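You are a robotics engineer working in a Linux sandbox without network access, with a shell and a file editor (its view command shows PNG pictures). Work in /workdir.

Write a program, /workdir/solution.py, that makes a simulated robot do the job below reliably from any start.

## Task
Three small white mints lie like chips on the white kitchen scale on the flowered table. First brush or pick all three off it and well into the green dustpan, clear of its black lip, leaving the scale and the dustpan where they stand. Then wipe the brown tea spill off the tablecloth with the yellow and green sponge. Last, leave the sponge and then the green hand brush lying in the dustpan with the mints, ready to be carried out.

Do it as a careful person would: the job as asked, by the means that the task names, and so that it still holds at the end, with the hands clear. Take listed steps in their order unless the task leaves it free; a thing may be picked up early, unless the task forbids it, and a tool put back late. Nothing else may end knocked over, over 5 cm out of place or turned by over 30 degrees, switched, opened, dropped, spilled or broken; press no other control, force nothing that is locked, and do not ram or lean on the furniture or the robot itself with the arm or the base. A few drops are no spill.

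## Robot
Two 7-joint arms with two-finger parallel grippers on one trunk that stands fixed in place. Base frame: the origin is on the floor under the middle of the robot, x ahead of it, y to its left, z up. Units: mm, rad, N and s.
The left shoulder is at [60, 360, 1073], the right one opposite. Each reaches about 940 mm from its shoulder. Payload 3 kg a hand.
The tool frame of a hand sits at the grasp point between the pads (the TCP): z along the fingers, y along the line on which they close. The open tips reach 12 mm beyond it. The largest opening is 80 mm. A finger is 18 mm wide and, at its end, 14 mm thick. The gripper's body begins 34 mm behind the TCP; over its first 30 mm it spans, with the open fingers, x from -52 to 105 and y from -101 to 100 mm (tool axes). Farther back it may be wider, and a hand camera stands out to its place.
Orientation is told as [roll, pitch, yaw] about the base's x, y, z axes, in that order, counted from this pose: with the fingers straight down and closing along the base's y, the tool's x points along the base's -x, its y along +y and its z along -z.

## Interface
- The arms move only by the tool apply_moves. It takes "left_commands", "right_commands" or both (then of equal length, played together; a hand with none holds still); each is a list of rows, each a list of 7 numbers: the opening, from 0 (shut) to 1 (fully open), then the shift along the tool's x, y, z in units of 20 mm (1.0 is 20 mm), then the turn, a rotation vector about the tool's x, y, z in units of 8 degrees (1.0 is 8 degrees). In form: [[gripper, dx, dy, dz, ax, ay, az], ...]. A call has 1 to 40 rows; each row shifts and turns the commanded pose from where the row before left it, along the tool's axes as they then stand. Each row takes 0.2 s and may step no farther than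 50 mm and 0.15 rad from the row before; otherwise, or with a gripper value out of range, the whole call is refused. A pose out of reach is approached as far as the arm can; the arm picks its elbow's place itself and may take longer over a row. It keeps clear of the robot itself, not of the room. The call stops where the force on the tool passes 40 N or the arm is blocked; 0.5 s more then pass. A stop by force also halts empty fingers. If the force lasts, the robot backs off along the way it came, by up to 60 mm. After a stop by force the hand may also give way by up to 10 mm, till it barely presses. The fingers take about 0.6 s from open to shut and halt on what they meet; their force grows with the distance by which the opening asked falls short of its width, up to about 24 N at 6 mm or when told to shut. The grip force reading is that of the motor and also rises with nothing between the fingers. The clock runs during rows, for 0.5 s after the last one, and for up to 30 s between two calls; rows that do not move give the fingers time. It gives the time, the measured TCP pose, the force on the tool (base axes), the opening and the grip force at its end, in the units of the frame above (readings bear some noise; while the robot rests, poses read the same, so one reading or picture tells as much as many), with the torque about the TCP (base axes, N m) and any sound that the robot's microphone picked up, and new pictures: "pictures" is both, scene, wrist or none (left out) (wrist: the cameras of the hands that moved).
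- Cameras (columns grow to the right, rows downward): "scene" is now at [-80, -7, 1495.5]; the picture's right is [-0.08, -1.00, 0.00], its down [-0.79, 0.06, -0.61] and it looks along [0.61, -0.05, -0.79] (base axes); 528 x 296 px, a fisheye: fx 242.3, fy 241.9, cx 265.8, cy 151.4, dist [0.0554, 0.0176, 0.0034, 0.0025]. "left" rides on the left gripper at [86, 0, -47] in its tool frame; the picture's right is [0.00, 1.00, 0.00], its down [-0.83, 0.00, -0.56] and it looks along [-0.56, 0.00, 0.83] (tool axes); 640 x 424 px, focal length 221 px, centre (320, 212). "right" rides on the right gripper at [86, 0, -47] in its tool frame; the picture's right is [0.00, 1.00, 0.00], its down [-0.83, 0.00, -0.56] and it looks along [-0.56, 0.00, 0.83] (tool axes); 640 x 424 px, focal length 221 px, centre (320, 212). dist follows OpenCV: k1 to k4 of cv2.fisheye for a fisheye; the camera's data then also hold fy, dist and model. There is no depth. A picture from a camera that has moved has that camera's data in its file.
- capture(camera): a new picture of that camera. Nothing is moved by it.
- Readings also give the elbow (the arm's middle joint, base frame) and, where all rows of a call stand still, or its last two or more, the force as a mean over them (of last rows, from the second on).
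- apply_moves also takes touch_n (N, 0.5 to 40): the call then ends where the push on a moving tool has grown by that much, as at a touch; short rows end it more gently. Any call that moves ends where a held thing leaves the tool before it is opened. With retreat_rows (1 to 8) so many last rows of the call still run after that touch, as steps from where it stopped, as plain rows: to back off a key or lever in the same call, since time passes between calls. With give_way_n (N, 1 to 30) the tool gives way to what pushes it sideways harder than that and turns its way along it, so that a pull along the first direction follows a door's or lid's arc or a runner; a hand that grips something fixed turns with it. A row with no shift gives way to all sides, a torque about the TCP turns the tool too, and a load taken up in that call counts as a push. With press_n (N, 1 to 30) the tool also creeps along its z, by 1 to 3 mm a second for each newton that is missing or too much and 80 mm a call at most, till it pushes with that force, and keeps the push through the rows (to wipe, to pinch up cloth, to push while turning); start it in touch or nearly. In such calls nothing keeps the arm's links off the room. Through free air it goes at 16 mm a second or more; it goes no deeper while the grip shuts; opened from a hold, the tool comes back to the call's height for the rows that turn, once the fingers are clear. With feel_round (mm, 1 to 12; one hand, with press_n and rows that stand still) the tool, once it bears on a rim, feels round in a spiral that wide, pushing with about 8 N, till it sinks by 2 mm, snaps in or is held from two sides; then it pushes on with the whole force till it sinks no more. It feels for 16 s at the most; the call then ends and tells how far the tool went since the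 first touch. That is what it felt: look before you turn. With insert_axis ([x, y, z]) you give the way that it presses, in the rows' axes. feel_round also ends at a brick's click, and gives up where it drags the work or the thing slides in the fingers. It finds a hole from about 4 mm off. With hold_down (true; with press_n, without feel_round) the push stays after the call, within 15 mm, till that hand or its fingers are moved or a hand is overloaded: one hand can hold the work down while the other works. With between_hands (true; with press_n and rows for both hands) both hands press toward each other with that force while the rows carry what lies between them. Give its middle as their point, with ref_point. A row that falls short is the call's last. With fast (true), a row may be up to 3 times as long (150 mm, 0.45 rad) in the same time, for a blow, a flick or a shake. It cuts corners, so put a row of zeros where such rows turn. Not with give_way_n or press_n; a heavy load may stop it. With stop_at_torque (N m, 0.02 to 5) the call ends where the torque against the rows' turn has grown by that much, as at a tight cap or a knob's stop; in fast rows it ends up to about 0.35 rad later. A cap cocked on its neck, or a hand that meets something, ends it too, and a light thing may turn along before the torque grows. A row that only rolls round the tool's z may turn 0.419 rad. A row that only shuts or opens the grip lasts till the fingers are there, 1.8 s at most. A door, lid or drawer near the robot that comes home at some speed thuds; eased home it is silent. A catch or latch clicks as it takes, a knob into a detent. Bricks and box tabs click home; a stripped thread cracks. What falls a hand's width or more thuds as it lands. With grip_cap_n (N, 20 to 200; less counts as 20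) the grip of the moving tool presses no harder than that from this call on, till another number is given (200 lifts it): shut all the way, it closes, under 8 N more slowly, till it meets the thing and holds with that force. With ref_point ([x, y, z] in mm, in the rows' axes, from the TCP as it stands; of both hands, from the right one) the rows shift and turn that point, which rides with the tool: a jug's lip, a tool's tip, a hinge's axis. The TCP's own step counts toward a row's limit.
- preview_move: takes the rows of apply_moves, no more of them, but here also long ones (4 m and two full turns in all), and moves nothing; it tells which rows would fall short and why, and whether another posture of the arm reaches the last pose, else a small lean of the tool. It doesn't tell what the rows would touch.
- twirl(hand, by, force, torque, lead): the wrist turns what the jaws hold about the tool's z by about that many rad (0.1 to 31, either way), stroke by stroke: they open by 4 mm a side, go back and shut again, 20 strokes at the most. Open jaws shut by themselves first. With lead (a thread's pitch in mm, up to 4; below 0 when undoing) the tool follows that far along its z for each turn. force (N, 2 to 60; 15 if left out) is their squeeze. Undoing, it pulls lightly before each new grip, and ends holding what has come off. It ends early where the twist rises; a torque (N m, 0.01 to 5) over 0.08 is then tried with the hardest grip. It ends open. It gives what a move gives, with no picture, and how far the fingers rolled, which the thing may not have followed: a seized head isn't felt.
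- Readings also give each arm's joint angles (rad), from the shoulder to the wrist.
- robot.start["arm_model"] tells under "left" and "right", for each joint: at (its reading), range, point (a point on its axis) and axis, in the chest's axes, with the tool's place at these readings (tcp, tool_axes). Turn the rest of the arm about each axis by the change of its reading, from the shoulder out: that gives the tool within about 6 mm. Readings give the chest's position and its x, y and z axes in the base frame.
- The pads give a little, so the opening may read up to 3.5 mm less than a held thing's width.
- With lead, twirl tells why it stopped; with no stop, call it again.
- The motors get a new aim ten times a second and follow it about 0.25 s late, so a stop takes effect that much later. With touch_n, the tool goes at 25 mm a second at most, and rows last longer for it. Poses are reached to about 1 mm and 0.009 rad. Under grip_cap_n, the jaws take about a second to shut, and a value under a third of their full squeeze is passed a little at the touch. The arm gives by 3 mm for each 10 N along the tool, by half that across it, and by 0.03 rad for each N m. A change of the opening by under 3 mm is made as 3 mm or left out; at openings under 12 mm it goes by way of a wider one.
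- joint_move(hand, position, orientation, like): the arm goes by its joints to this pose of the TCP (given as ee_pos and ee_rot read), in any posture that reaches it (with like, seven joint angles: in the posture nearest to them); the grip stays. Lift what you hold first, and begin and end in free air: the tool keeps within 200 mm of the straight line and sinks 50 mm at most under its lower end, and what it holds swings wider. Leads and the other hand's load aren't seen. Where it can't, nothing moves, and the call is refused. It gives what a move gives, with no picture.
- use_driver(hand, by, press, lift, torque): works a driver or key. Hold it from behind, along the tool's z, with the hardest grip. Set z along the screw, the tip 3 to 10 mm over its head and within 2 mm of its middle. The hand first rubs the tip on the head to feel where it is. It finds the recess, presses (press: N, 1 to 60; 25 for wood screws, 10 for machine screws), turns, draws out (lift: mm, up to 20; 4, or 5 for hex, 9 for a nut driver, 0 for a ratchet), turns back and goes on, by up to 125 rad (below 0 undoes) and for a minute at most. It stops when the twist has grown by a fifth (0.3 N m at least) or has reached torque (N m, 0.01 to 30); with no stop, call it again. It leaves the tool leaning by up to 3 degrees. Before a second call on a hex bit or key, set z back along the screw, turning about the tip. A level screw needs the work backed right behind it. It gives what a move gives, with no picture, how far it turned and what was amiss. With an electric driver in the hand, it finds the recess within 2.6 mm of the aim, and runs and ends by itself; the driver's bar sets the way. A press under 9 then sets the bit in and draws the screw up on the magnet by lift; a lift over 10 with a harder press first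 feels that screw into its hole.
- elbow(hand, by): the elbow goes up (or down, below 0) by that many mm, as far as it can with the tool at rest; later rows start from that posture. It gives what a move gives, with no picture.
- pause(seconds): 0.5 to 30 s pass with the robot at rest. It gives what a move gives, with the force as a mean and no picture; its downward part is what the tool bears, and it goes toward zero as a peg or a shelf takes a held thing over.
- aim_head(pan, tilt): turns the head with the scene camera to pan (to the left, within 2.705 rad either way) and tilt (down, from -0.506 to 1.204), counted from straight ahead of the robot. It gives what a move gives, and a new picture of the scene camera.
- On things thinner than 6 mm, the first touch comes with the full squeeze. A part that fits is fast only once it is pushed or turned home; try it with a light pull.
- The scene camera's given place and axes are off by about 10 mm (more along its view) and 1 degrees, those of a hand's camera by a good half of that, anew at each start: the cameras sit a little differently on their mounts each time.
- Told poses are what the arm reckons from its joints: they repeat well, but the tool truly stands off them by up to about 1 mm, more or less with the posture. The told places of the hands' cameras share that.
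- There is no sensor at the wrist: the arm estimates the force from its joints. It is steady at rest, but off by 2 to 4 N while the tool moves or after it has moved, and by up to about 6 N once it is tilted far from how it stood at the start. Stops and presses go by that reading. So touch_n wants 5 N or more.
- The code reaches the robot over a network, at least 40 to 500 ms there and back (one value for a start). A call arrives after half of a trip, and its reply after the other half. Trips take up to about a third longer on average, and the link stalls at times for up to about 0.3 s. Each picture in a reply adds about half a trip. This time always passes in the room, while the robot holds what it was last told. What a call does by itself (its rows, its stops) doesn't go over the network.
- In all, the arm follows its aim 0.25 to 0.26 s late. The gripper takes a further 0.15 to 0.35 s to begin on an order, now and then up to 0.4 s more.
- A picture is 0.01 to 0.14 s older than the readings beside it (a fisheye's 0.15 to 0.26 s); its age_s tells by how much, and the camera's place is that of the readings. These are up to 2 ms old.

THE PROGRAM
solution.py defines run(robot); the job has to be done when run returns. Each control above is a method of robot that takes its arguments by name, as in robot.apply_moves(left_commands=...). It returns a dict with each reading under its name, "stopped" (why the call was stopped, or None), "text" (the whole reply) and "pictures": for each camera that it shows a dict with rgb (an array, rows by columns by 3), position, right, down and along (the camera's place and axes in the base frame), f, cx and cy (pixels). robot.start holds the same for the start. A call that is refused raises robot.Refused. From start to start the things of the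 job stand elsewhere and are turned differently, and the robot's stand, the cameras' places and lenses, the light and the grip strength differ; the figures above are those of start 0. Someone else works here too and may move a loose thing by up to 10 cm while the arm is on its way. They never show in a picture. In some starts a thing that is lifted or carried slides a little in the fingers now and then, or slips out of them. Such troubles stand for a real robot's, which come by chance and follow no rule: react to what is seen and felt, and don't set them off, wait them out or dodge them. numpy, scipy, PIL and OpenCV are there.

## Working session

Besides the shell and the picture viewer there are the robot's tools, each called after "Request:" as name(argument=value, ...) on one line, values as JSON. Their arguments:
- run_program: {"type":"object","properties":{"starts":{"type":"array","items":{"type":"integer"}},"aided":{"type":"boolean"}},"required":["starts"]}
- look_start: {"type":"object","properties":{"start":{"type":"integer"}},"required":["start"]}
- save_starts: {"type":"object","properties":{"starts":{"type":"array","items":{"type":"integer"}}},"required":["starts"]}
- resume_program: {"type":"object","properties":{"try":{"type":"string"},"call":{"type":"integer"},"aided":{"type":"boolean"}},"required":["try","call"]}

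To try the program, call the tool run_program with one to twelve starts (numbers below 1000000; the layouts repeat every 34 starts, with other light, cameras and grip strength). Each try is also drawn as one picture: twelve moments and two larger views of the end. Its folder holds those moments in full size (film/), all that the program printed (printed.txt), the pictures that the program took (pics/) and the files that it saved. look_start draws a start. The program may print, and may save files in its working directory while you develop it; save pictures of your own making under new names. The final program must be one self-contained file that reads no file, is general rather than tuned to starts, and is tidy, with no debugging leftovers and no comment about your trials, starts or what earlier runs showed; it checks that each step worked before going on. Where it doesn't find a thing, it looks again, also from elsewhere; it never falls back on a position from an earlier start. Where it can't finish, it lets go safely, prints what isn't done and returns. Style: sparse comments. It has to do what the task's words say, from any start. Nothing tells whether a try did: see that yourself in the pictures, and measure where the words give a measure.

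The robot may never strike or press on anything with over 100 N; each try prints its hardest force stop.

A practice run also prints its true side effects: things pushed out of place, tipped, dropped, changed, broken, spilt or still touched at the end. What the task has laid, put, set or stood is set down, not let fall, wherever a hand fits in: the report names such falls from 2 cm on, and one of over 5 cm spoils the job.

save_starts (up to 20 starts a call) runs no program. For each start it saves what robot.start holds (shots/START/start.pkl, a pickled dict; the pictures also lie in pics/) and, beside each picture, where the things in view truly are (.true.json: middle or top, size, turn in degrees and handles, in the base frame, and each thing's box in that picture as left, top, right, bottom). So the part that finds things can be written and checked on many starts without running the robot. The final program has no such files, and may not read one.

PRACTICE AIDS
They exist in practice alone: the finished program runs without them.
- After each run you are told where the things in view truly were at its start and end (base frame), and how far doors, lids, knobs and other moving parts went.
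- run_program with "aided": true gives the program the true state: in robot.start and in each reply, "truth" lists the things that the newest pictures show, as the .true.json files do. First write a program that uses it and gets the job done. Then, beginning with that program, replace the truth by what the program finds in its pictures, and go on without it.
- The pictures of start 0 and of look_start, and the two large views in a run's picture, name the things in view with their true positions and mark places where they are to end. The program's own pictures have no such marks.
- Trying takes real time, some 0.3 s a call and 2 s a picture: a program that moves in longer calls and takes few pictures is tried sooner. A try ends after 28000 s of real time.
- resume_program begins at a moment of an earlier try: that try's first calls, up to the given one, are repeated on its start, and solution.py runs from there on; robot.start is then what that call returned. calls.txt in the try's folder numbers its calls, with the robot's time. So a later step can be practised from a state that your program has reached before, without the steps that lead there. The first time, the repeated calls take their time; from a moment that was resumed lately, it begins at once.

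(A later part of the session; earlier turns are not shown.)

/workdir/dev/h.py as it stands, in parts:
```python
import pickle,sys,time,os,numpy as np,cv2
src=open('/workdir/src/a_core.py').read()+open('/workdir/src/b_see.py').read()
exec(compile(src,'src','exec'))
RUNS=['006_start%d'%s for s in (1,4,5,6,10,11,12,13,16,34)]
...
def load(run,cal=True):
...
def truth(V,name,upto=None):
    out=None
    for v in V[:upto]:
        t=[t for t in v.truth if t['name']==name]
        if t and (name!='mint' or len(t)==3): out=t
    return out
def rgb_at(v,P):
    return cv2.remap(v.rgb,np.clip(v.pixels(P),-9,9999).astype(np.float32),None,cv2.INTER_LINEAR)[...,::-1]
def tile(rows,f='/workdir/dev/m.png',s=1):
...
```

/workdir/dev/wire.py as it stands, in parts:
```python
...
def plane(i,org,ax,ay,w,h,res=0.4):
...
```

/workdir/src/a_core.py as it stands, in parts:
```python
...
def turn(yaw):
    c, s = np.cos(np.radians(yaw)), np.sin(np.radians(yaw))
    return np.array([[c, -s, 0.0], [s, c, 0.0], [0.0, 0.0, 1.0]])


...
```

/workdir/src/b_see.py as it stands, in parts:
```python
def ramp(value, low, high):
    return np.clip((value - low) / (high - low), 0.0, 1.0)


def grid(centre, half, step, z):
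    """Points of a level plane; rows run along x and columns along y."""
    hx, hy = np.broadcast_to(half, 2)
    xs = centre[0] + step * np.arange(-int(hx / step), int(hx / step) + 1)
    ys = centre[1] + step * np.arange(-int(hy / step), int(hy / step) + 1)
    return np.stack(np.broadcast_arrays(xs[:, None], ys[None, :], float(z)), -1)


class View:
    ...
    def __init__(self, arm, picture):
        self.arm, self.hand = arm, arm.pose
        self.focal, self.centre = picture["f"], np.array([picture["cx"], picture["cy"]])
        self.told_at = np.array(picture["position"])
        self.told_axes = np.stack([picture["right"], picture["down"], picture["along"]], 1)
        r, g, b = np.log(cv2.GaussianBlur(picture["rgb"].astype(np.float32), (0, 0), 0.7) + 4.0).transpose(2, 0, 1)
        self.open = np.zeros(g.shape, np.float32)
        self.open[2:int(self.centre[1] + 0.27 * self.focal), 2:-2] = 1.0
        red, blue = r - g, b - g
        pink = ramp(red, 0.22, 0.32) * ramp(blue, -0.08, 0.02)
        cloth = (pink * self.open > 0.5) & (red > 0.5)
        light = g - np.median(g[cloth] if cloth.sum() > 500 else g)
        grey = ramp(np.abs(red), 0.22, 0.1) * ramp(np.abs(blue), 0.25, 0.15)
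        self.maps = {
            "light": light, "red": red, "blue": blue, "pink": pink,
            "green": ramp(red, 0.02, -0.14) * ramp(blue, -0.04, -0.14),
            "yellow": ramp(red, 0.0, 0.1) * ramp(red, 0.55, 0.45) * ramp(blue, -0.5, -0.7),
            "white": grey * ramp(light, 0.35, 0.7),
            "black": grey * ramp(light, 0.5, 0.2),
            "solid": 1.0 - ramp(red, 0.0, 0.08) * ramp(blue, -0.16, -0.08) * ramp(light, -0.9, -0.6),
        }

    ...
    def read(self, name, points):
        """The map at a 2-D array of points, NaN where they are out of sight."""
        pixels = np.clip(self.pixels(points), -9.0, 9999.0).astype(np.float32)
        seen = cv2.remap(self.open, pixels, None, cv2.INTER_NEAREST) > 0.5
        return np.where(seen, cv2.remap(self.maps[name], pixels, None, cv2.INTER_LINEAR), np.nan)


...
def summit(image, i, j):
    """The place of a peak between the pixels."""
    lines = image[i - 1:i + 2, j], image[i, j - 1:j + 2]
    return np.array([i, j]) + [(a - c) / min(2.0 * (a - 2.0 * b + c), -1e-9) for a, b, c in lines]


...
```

View /workdir/dev/m.png

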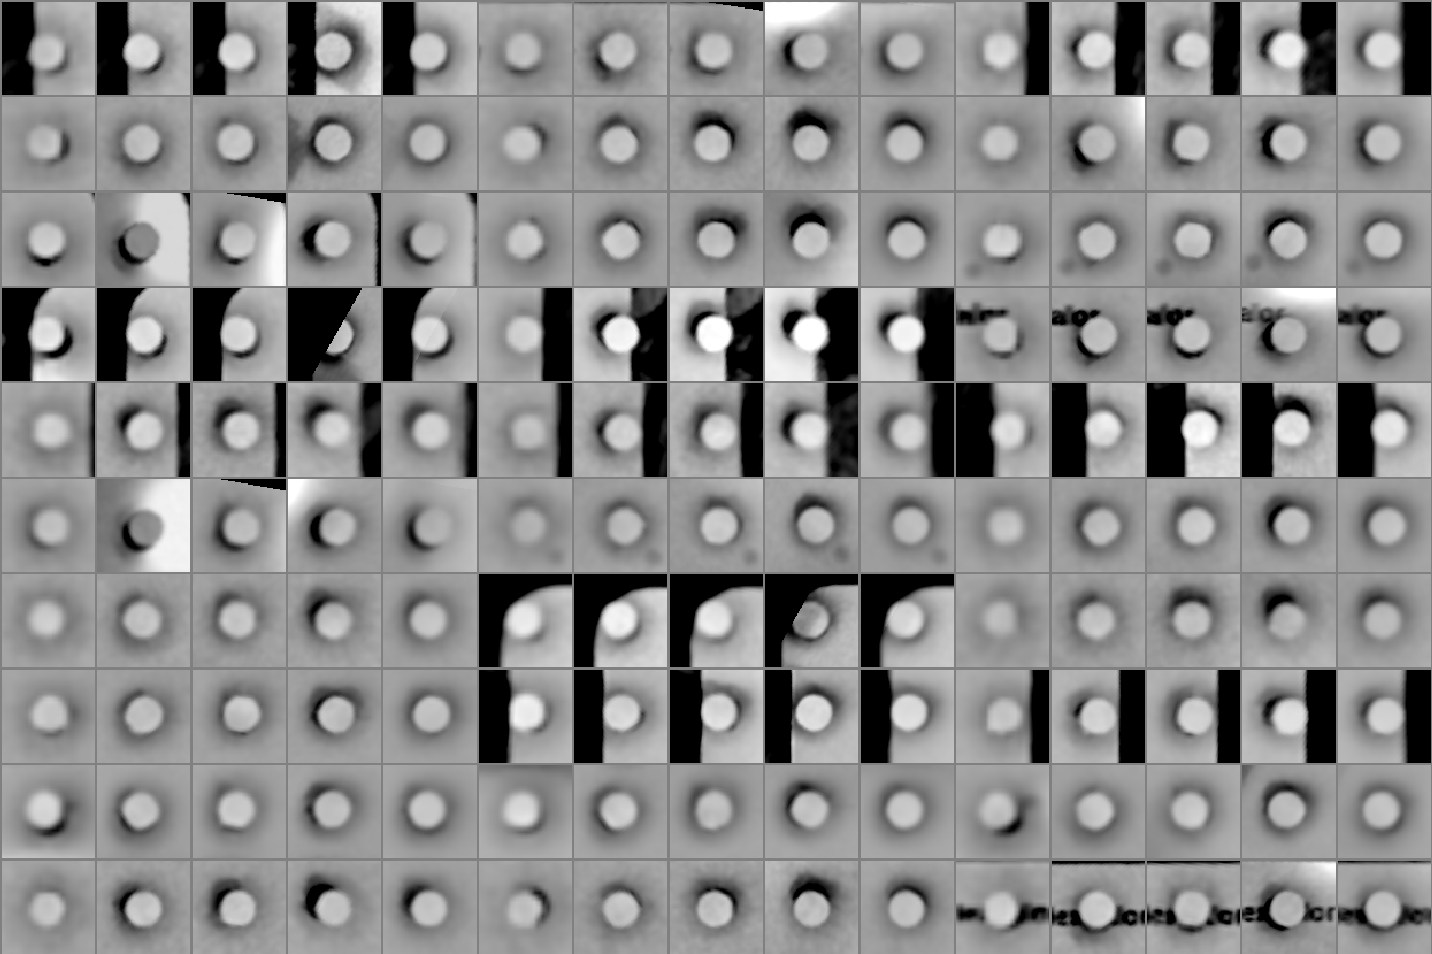

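```bash
cd /workdir; cat >> src/b_see.py <<'E'


def roundness(views, plane):
    """For a plane with 1 mm steps: how much brighter a mint-sized disc is than its rim, nearly all round."""
    total, count = 0.0, 0.0
    for view in views:
        light = view.read("light", plane)
        contrast = []
        for angle in range(0, 360, 30):
            way = turn(angle)[:2, 0]
            inner, outer = (cv2.warpAffine(light, np.c_[np.eye(2), -radius * way[::-1]], light.shape[::-1],
                                           borderValue=np.nan) for radius in (4.5, 8.0))
            contrast.append(np.clip(inner - outer, -0.08, 0.2))
        total, count = total + np.nan_to_num(contrast), count + np.isfinite(contrast)
    contrast = np.sort(total / np.maximum(count, 1.0), axis=0)
    return contrast[:8].mean(0)


def peaks(image, plane, least):
    """The plane's points at which the image peaks above `least`, the highest first, with their values."""
    places = np.argwhere(((image == ndimage.maximum_filter(image, 15)) & (image > least))[1:-1, 1:-1]) + 1
    found = [(plane[0, 0] + np.r_[summit(image, i, j), 0.0], float(image[i, j])) for i, j in places]
    return sorted(found, key=lambda peak: -peak[1])
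E
cat > dev/t7.py <<'E'
exec(open('/workdir/dev/h.py').read())
rows=[]
for run in RUNS:
    V,z=load(run)
    sc=truth(V,'kitchen scale')[0]['centre']
    M=np.array([m['centre'] for m in truth(V,'mint',16)])
    P=grid(sc,(110,85),1,z+24)
    s=run[9:].rjust(2)
    for W in (V[13:16],V[12:14]):
        pk=peaks(roundness(W,P),P,0)[:5]
        s+=' | '+' '.join('%.3f(%.1f)'%(v,np.linalg.norm((M-p)[:,:2],axis=1).min()) for p,v in pk)
    print(s)
    s='     ';row=[]
    for k in range(3):
        v=V[16+k]; P=grid(v.hand.at,25,1,z+24)
        Mk=np.array([t['centre'] for t in v.truth if t['name']=='mint'])
        pk=peaks(roundness([v],P),P,0)[:2]
        s+=' | '+' '.join('%.3f(%.1f)'%(v,np.linalg.norm((Mk-p)[:,:2],axis=1).min()) for p,v in pk)
        l=v.read('light',grid(v.hand.at,25,.4,z+24)); row.append(.6+1.5*(l-np.nanmedian(l)))
    print(s); rows+=row
tile([rows[i:i+9] for i in range(0,30,9)])
E
python -W ignore dev/t7.py
```

```text
 1 | 0.191(0.8) 0.161(1.3) 0.158(1.5) 0.061(15.9) 0.056(135.5) | 0.182(0.9) 0.157(1.5) 0.141(1.2) 0.055(37.0) 0.054(134.9)
      | 0.155(1.0) 0.067(19.6) | 0.082(1.3) 0.064(15.6) | 0.197(1.4) 0.098(15.7)
 4 | 0.195(0.9) 0.192(0.8) 0.183(0.7) 0.056(86.4) 0.052(40.1) | 0.165(0.7) 0.163(0.8) 0.150(0.9) 0.067(86.6) 0.058(71.3)
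      | 0.146(0.4) 0.016(16.1) | 0.082(1.5) 0.074(22.1) | 0.153(0.8) 0.042(17.0)
 5 | 0.197(0.4) 0.188(0.4) 0.079(0.9) 0.063(18.4) 0.055(65.7) | 0.187(0.7) 0.184(0.6) 0.055(1.0) 0.052(20.0) 0.051(107.0)
      | 0.065(86.8) 0.004(60.4) | 0.053(1.4) 0.016(15.2) | 0.186(0.6) 0.022(23.2)
 6 | 0.196(0.5) 0.172(0.7) 0.167(0.5) 0.058(83.7) 0.054(38.1) | 0.190(0.5) 0.173(0.4) 0.157(0.4) 0.057(83.3) 0.056(19.6)
      | 0.148(0.3) 0.124(17.5) | 0.197(0.3) 0.127(15.3) | 0.150(0.3) 0.051(15.7)
10 | 0.193(1.4) 0.190(0.8) 0.181(0.2) 0.063(90.8) 0.057(144.2) | 0.175(1.3) 0.166(0.7) 0.151(1.4) 0.058(56.8) 0.053(144.2)
      | 0.140(1.4) 0.090(19.7) | 0.197(0.8) 0.087(16.6) | 0.171(1.4) 0.069(17.2)
11 | 0.192(0.8) 0.181(1.3) 0.083(0.9) 0.055(105.0) 0.055(103.4) | 0.159(1.0) 0.126(1.3) 0.063(104.3) 0.053(107.9) 0.050(101.1)
      | 0.139(0.7) 0.041(22.2) | 0.077(22.1) 0.074(17.7) | 0.097(0.8) 0.049(17.9)
12 | 0.194(1.6) 0.183(0.7) 0.154(0.8) 0.060(103.8) 0.055(64.0) | 0.189(1.6) 0.162(0.7) 0.134(0.9) 0.058(64.5) 0.052(96.5)
      | 0.007(43.0) 0.007(70.6) | 0.082(19.0) 0.050(7.8) | 0.155(0.4) 0.017(24.0)
13 | 0.198(1.4) 0.190(0.5) 0.188(0.9) 0.062(141.7) 0.059(140.8) | 0.198(1.3) 0.174(0.8) 0.162(0.6) 0.060(139.0) 0.056(141.0)
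      | 0.169(1.3) 0.012(16.1) | 0.088(0.7) 0.052(16.6) | 0.142(1.7) 0.097(15.9)
16 | 0.190(1.1) 0.187(1.2) 0.186(1.1) 0.054(137.7) 0.049(58.0) | 0.184(1.0) 0.181(1.1) 0.165(1.1) 0.052(59.1) 0.051(73.1)
      | 0.164(0.5) 0.049(18.9) | 0.092(1.3) 0.066(24.2) | 0.171(0.4) 0.017(23.3)
34 | 0.190(0.4) 0.183(0.9) 0.183(0.7) 0.063(91.3) 0.048(71.3) | 0.176(1.0) 0.162(0.7) 0.152(0.6) 0.067(82.0) 0.064(91.4)
      | 0.112(1.1) 0.024(16.3) | 0.030(27.0) 0.022(1.0) | 0.193(0.8) 0.045(18.2)
```

View /workdir/dev/m.png

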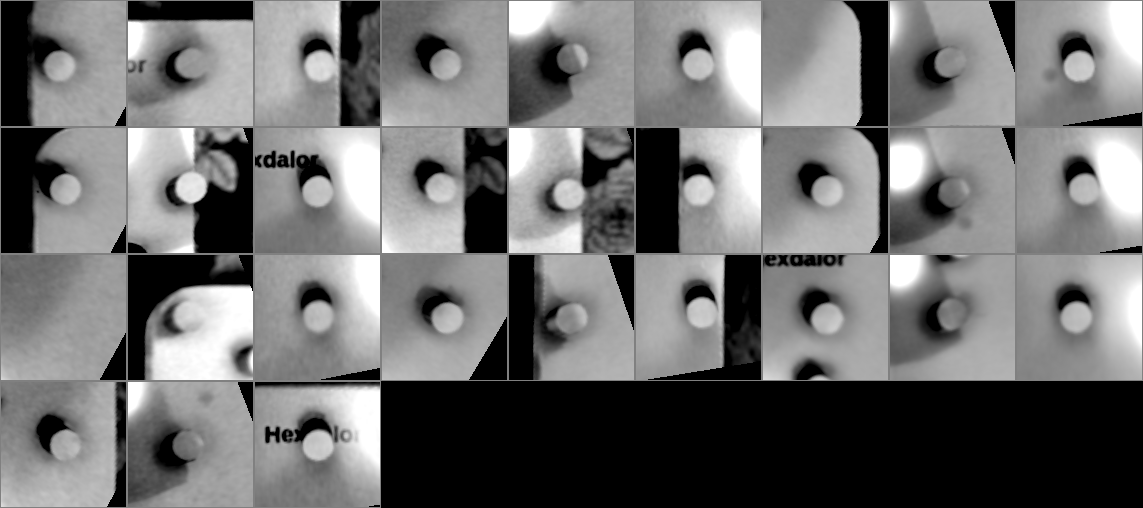

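```bash
cd /workdir; python - <<'E'
s=open('/workdir/src/b_see.py').read()
s=s.replace('''        grey = ramp(''','''        brown = 0.15 * red - blue
        brown -= np.median(brown[cloth] if cloth.sum() > 500 else brown)
        grey = ramp(''')
s=s.replace('''"light": light, "red": red, "blue": blue, "pink": pink,''','''"light": light, "red": red, "blue": blue, "pink": pink, "brown": brown,''')
open('/workdir/src/b_see.py','w').write(s)
E
cat > dev/t8.py <<'E'
exec(open('/workdir/dev/h.py').read())
rows=[]
for run in RUNS[:5]:
    V,z=load(run)
    sc=truth(V,'kitchen scale')[0]['centre']; o=np.r_[np.array(sc[:2])-(620,-260),0]
    P=grid(o+(685,-68,0),65,1,z)
    rows.append([.2+2*v.read('brown',P) for v in [V[i] for i in (2,3,4,5,6,7,9,10,11,12,13)]])
for run in RUNS[5:8]:
    V,z=load(run); W=[V[i] for i in (2,3,4,5,12,13,14,15)]
    P=grid((700,0),(330,600),3,z)
    B=np.array([np.where((v.read('red',P)>0.1)&(v.read('red',P)<1),v.read('brown',P),np.where(np.isnan(v.read('red',P)),np.nan,0)) for v in W])
    rows.append([.2+2*np.nanmedian(B,0),.2+2*np.nanmin(B,0),rgb_at(V[2],P)])
tile(rows)
E
python -W ignore dev/t8.py
```

```text
(no output)
```

View /workdir/dev/m.png

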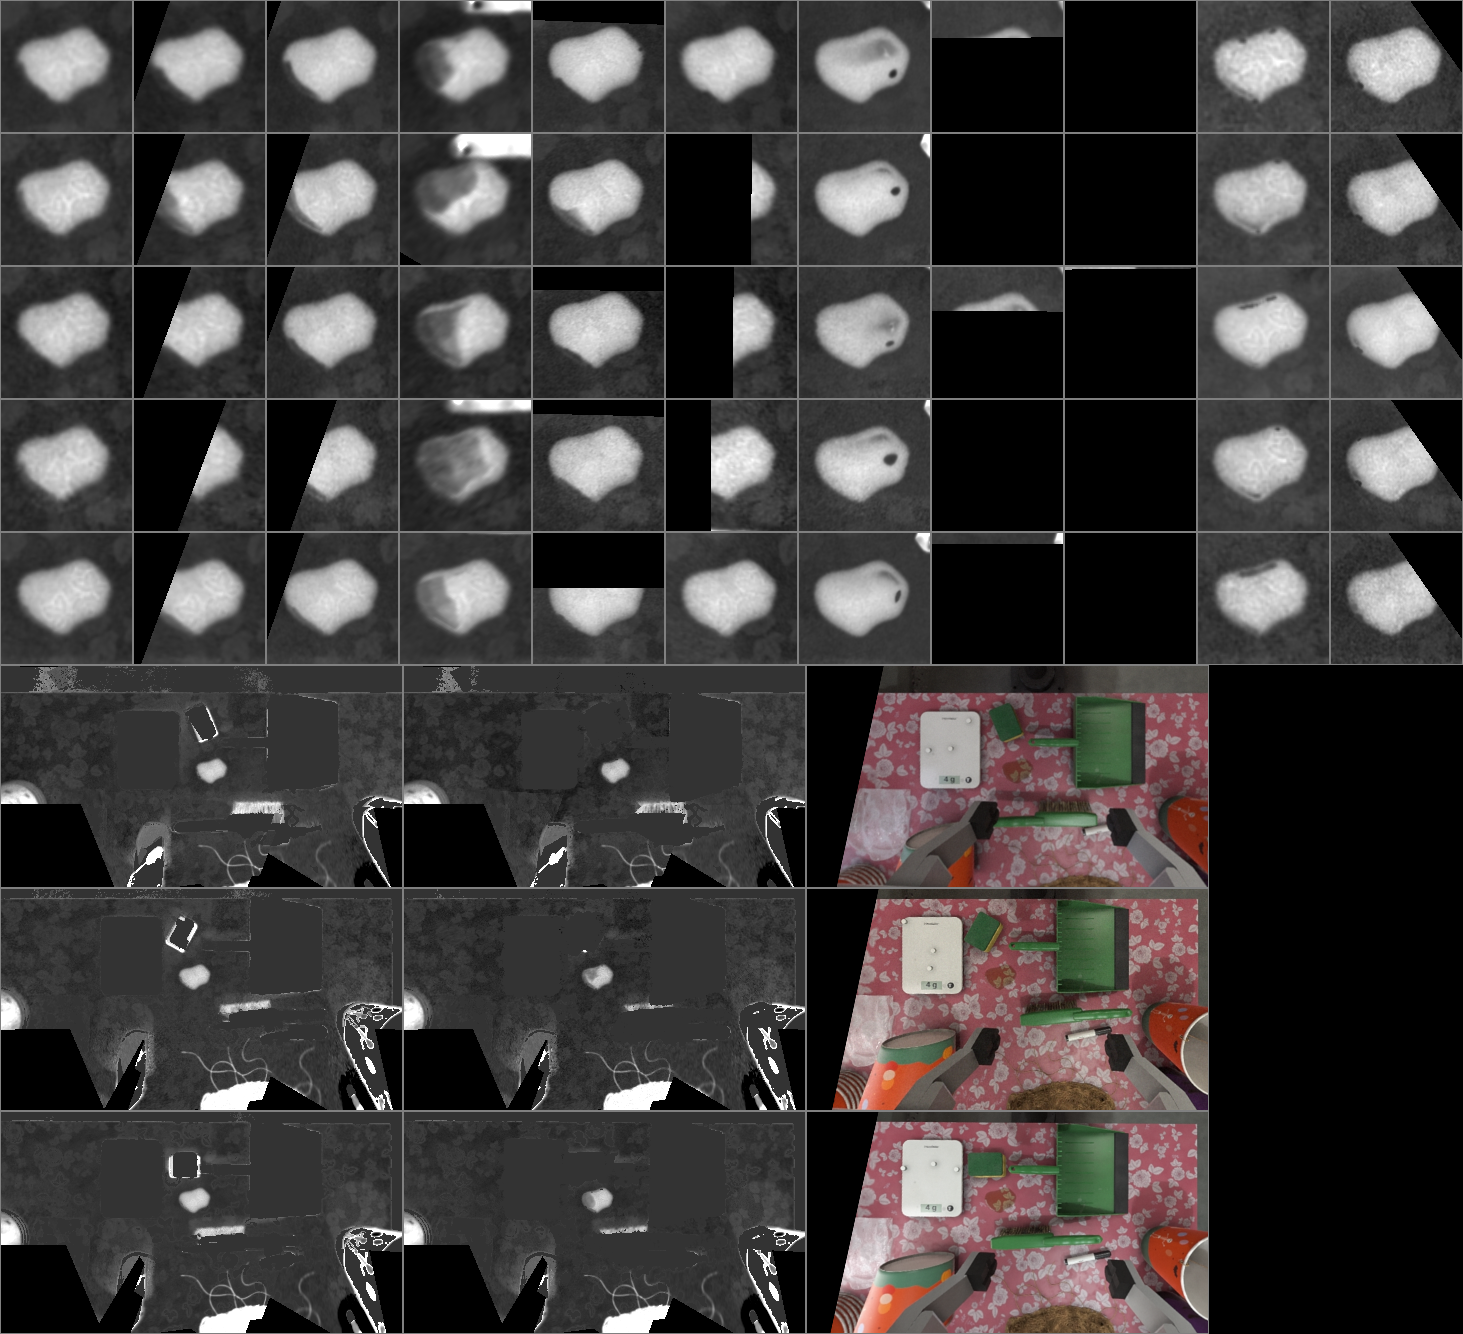

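```bash
cd /workdir; cat > dev/t9.py <<'E'
exec(open('/workdir/dev/h.py').read())
def rim(view,plane):
    light=view.read("light",plane); out=[]
    for angle in range(0,360,30):
        way=turn(angle)[:2,0]
        inner,outer=(cv2.warpAffine(light,np.c_[np.eye(2),-r*way[::-1]],light.shape[::-1],borderValue=np.nan) for r in (4.5,8.0))
        out.append(np.clip(inner-outer,-0.08,0.2))
    return np.array(out)
def A(C): return np.sort(np.nan_to_num(np.nanmean(C,0)),0)[:8].mean(0)
def B(C): return np.sort(np.nan_to_num(np.nanmedian(C,0)),0)[:6].mean(0)
def D(C): 
    s=np.sort(C,1)[:,:6].mean(1); return np.nan_to_num(np.nanmedian(s,0))
def E(C): return np.sort(np.nan_to_num(np.nanmax(C,0)),0)[:4].mean(0)
def F(C):
    s=np.sort(C,1)[:,:4].mean(1); s=np.sort(np.nan_to_num(s),0); return s[-2:].mean(0)
res={}
for run in RUNS:
    V,z=load(run)
    sc=truth(V,'kitchen scale')[0]['centre']
    M=np.array([m['centre'] for m in truth(V,'mint',16)])
    P=grid(sc,(122,97),1,z+24); ins=(np.abs(P-sc)[...,:2]<(108,83)).all(-1)
    C=np.array([rim(v,P) for v in V[12:16]])
    for nm,f in zip('ABDEF',(A,B,D,E,F)):
      for idx in ((1,2,3),(0,1,2),(0,1,3),(1,2),(1,3)):
        pk=peaks(f(C[list(idx)])*ins,P,0.001)
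        d=[np.linalg.norm((M-p)[:,:2],axis=1).min() for p,v in pk]
        tr=[v for (p,v),e in zip(pk,d) if e<3]; tr+=[0]*(3-len(tr)); fa=[v for (p,v),e in zip(pk,d) if e>=3]
        res.setdefault((nm,idx),[]).append((min(tr),max(fa+[0])))
for k,v in res.items():
    v=np.array(v); print(k,'true',np.sort(v[:,0])[:4].round(3),'false',np.sort(v[:,1])[-3:].round(3))
E
python -W ignore dev/t9.py
```

```text
('A', (1, 2, 3)) true [0.079 0.083 0.154 0.158] false [0.064 0.067 0.067]
('A', (0, 1, 2)) true [0.074 0.079 0.148 0.163] false [0.071 0.075 0.09 ]
('A', (0, 1, 3)) true [0.078 0.091 0.127 0.145] false [0.063 0.065 0.065]
('A', (1, 2)) true [0.033 0.044 0.176 0.177] false [0.081 0.083 0.094]
('A', (1, 3)) true [0.049 0.057 0.145 0.15 ] false [0.062 0.063 0.074]
('B', (1, 2, 3)) true [0.098 0.133 0.16  0.163] false [0.054 0.055 0.056]
('B', (0, 1, 2)) true [0.101 0.123 0.159 0.163] false [0.048 0.054 0.06 ]
('B', (0, 1, 3)) true [0.104 0.126 0.136 0.139] false [0.048 0.052 0.059]
('B', (1, 2)) true [0.011 0.027 0.167 0.171] false [0.05  0.053 0.061]
('B', (1, 3)) true [0.038 0.047 0.137 0.14 ] false [0.05  0.051 0.058]
('D', (1, 2, 3)) true [0.102 0.135 0.165 0.168] false [0.044 0.048 0.059]
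('D', (0, 1, 2)) true [0.102 0.126 0.156 0.165] false [0.045 0.048 0.059]
('D', (0, 1, 3)) true [0.096 0.126 0.126 0.146] false [0.035 0.045 0.058]
('D', (1, 2)) true [0.011 0.027 0.167 0.169] false [0.05  0.053 0.061]
('D', (1, 3)) true [0.038 0.046 0.134 0.139] false [0.04  0.045 0.05 ]
('E', (1, 2, 3)) true [0.149 0.17  0.17  0.181] false [0.139 0.17  0.179]
('E', (0, 1, 2)) true [0.126 0.157 0.17  0.182] false [0.061 0.07  0.087]
('E', (0, 1, 3)) true [0.149 0.162 0.17  0.179] false [0.156 0.17  0.186]
('E', (1, 2)) true [0.083 0.122 0.17  0.181] false [0.054 0.058 0.059]
('E', (1, 3)) true [0.149 0.161 0.167 0.17 ] false [0.139 0.17  0.179]
('F', (1, 2, 3)) true [0.123 0.136 0.16  0.162] false [0.033 0.034 0.045]
('F', (0, 1, 2)) true [0.112 0.122 0.16  0.162] false [0.031 0.033 0.033]
('F', (0, 1, 3)) true [0.128 0.135 0.14  0.144] false [0.028 0.03  0.045]
('F', (1, 2)) true [0.002 0.021 0.157 0.16 ] false [0.026 0.028 0.033]
('F', (1, 3)) true [0.034 0.044 0.126 0.128] false [0.028 0.03  0.045]
```

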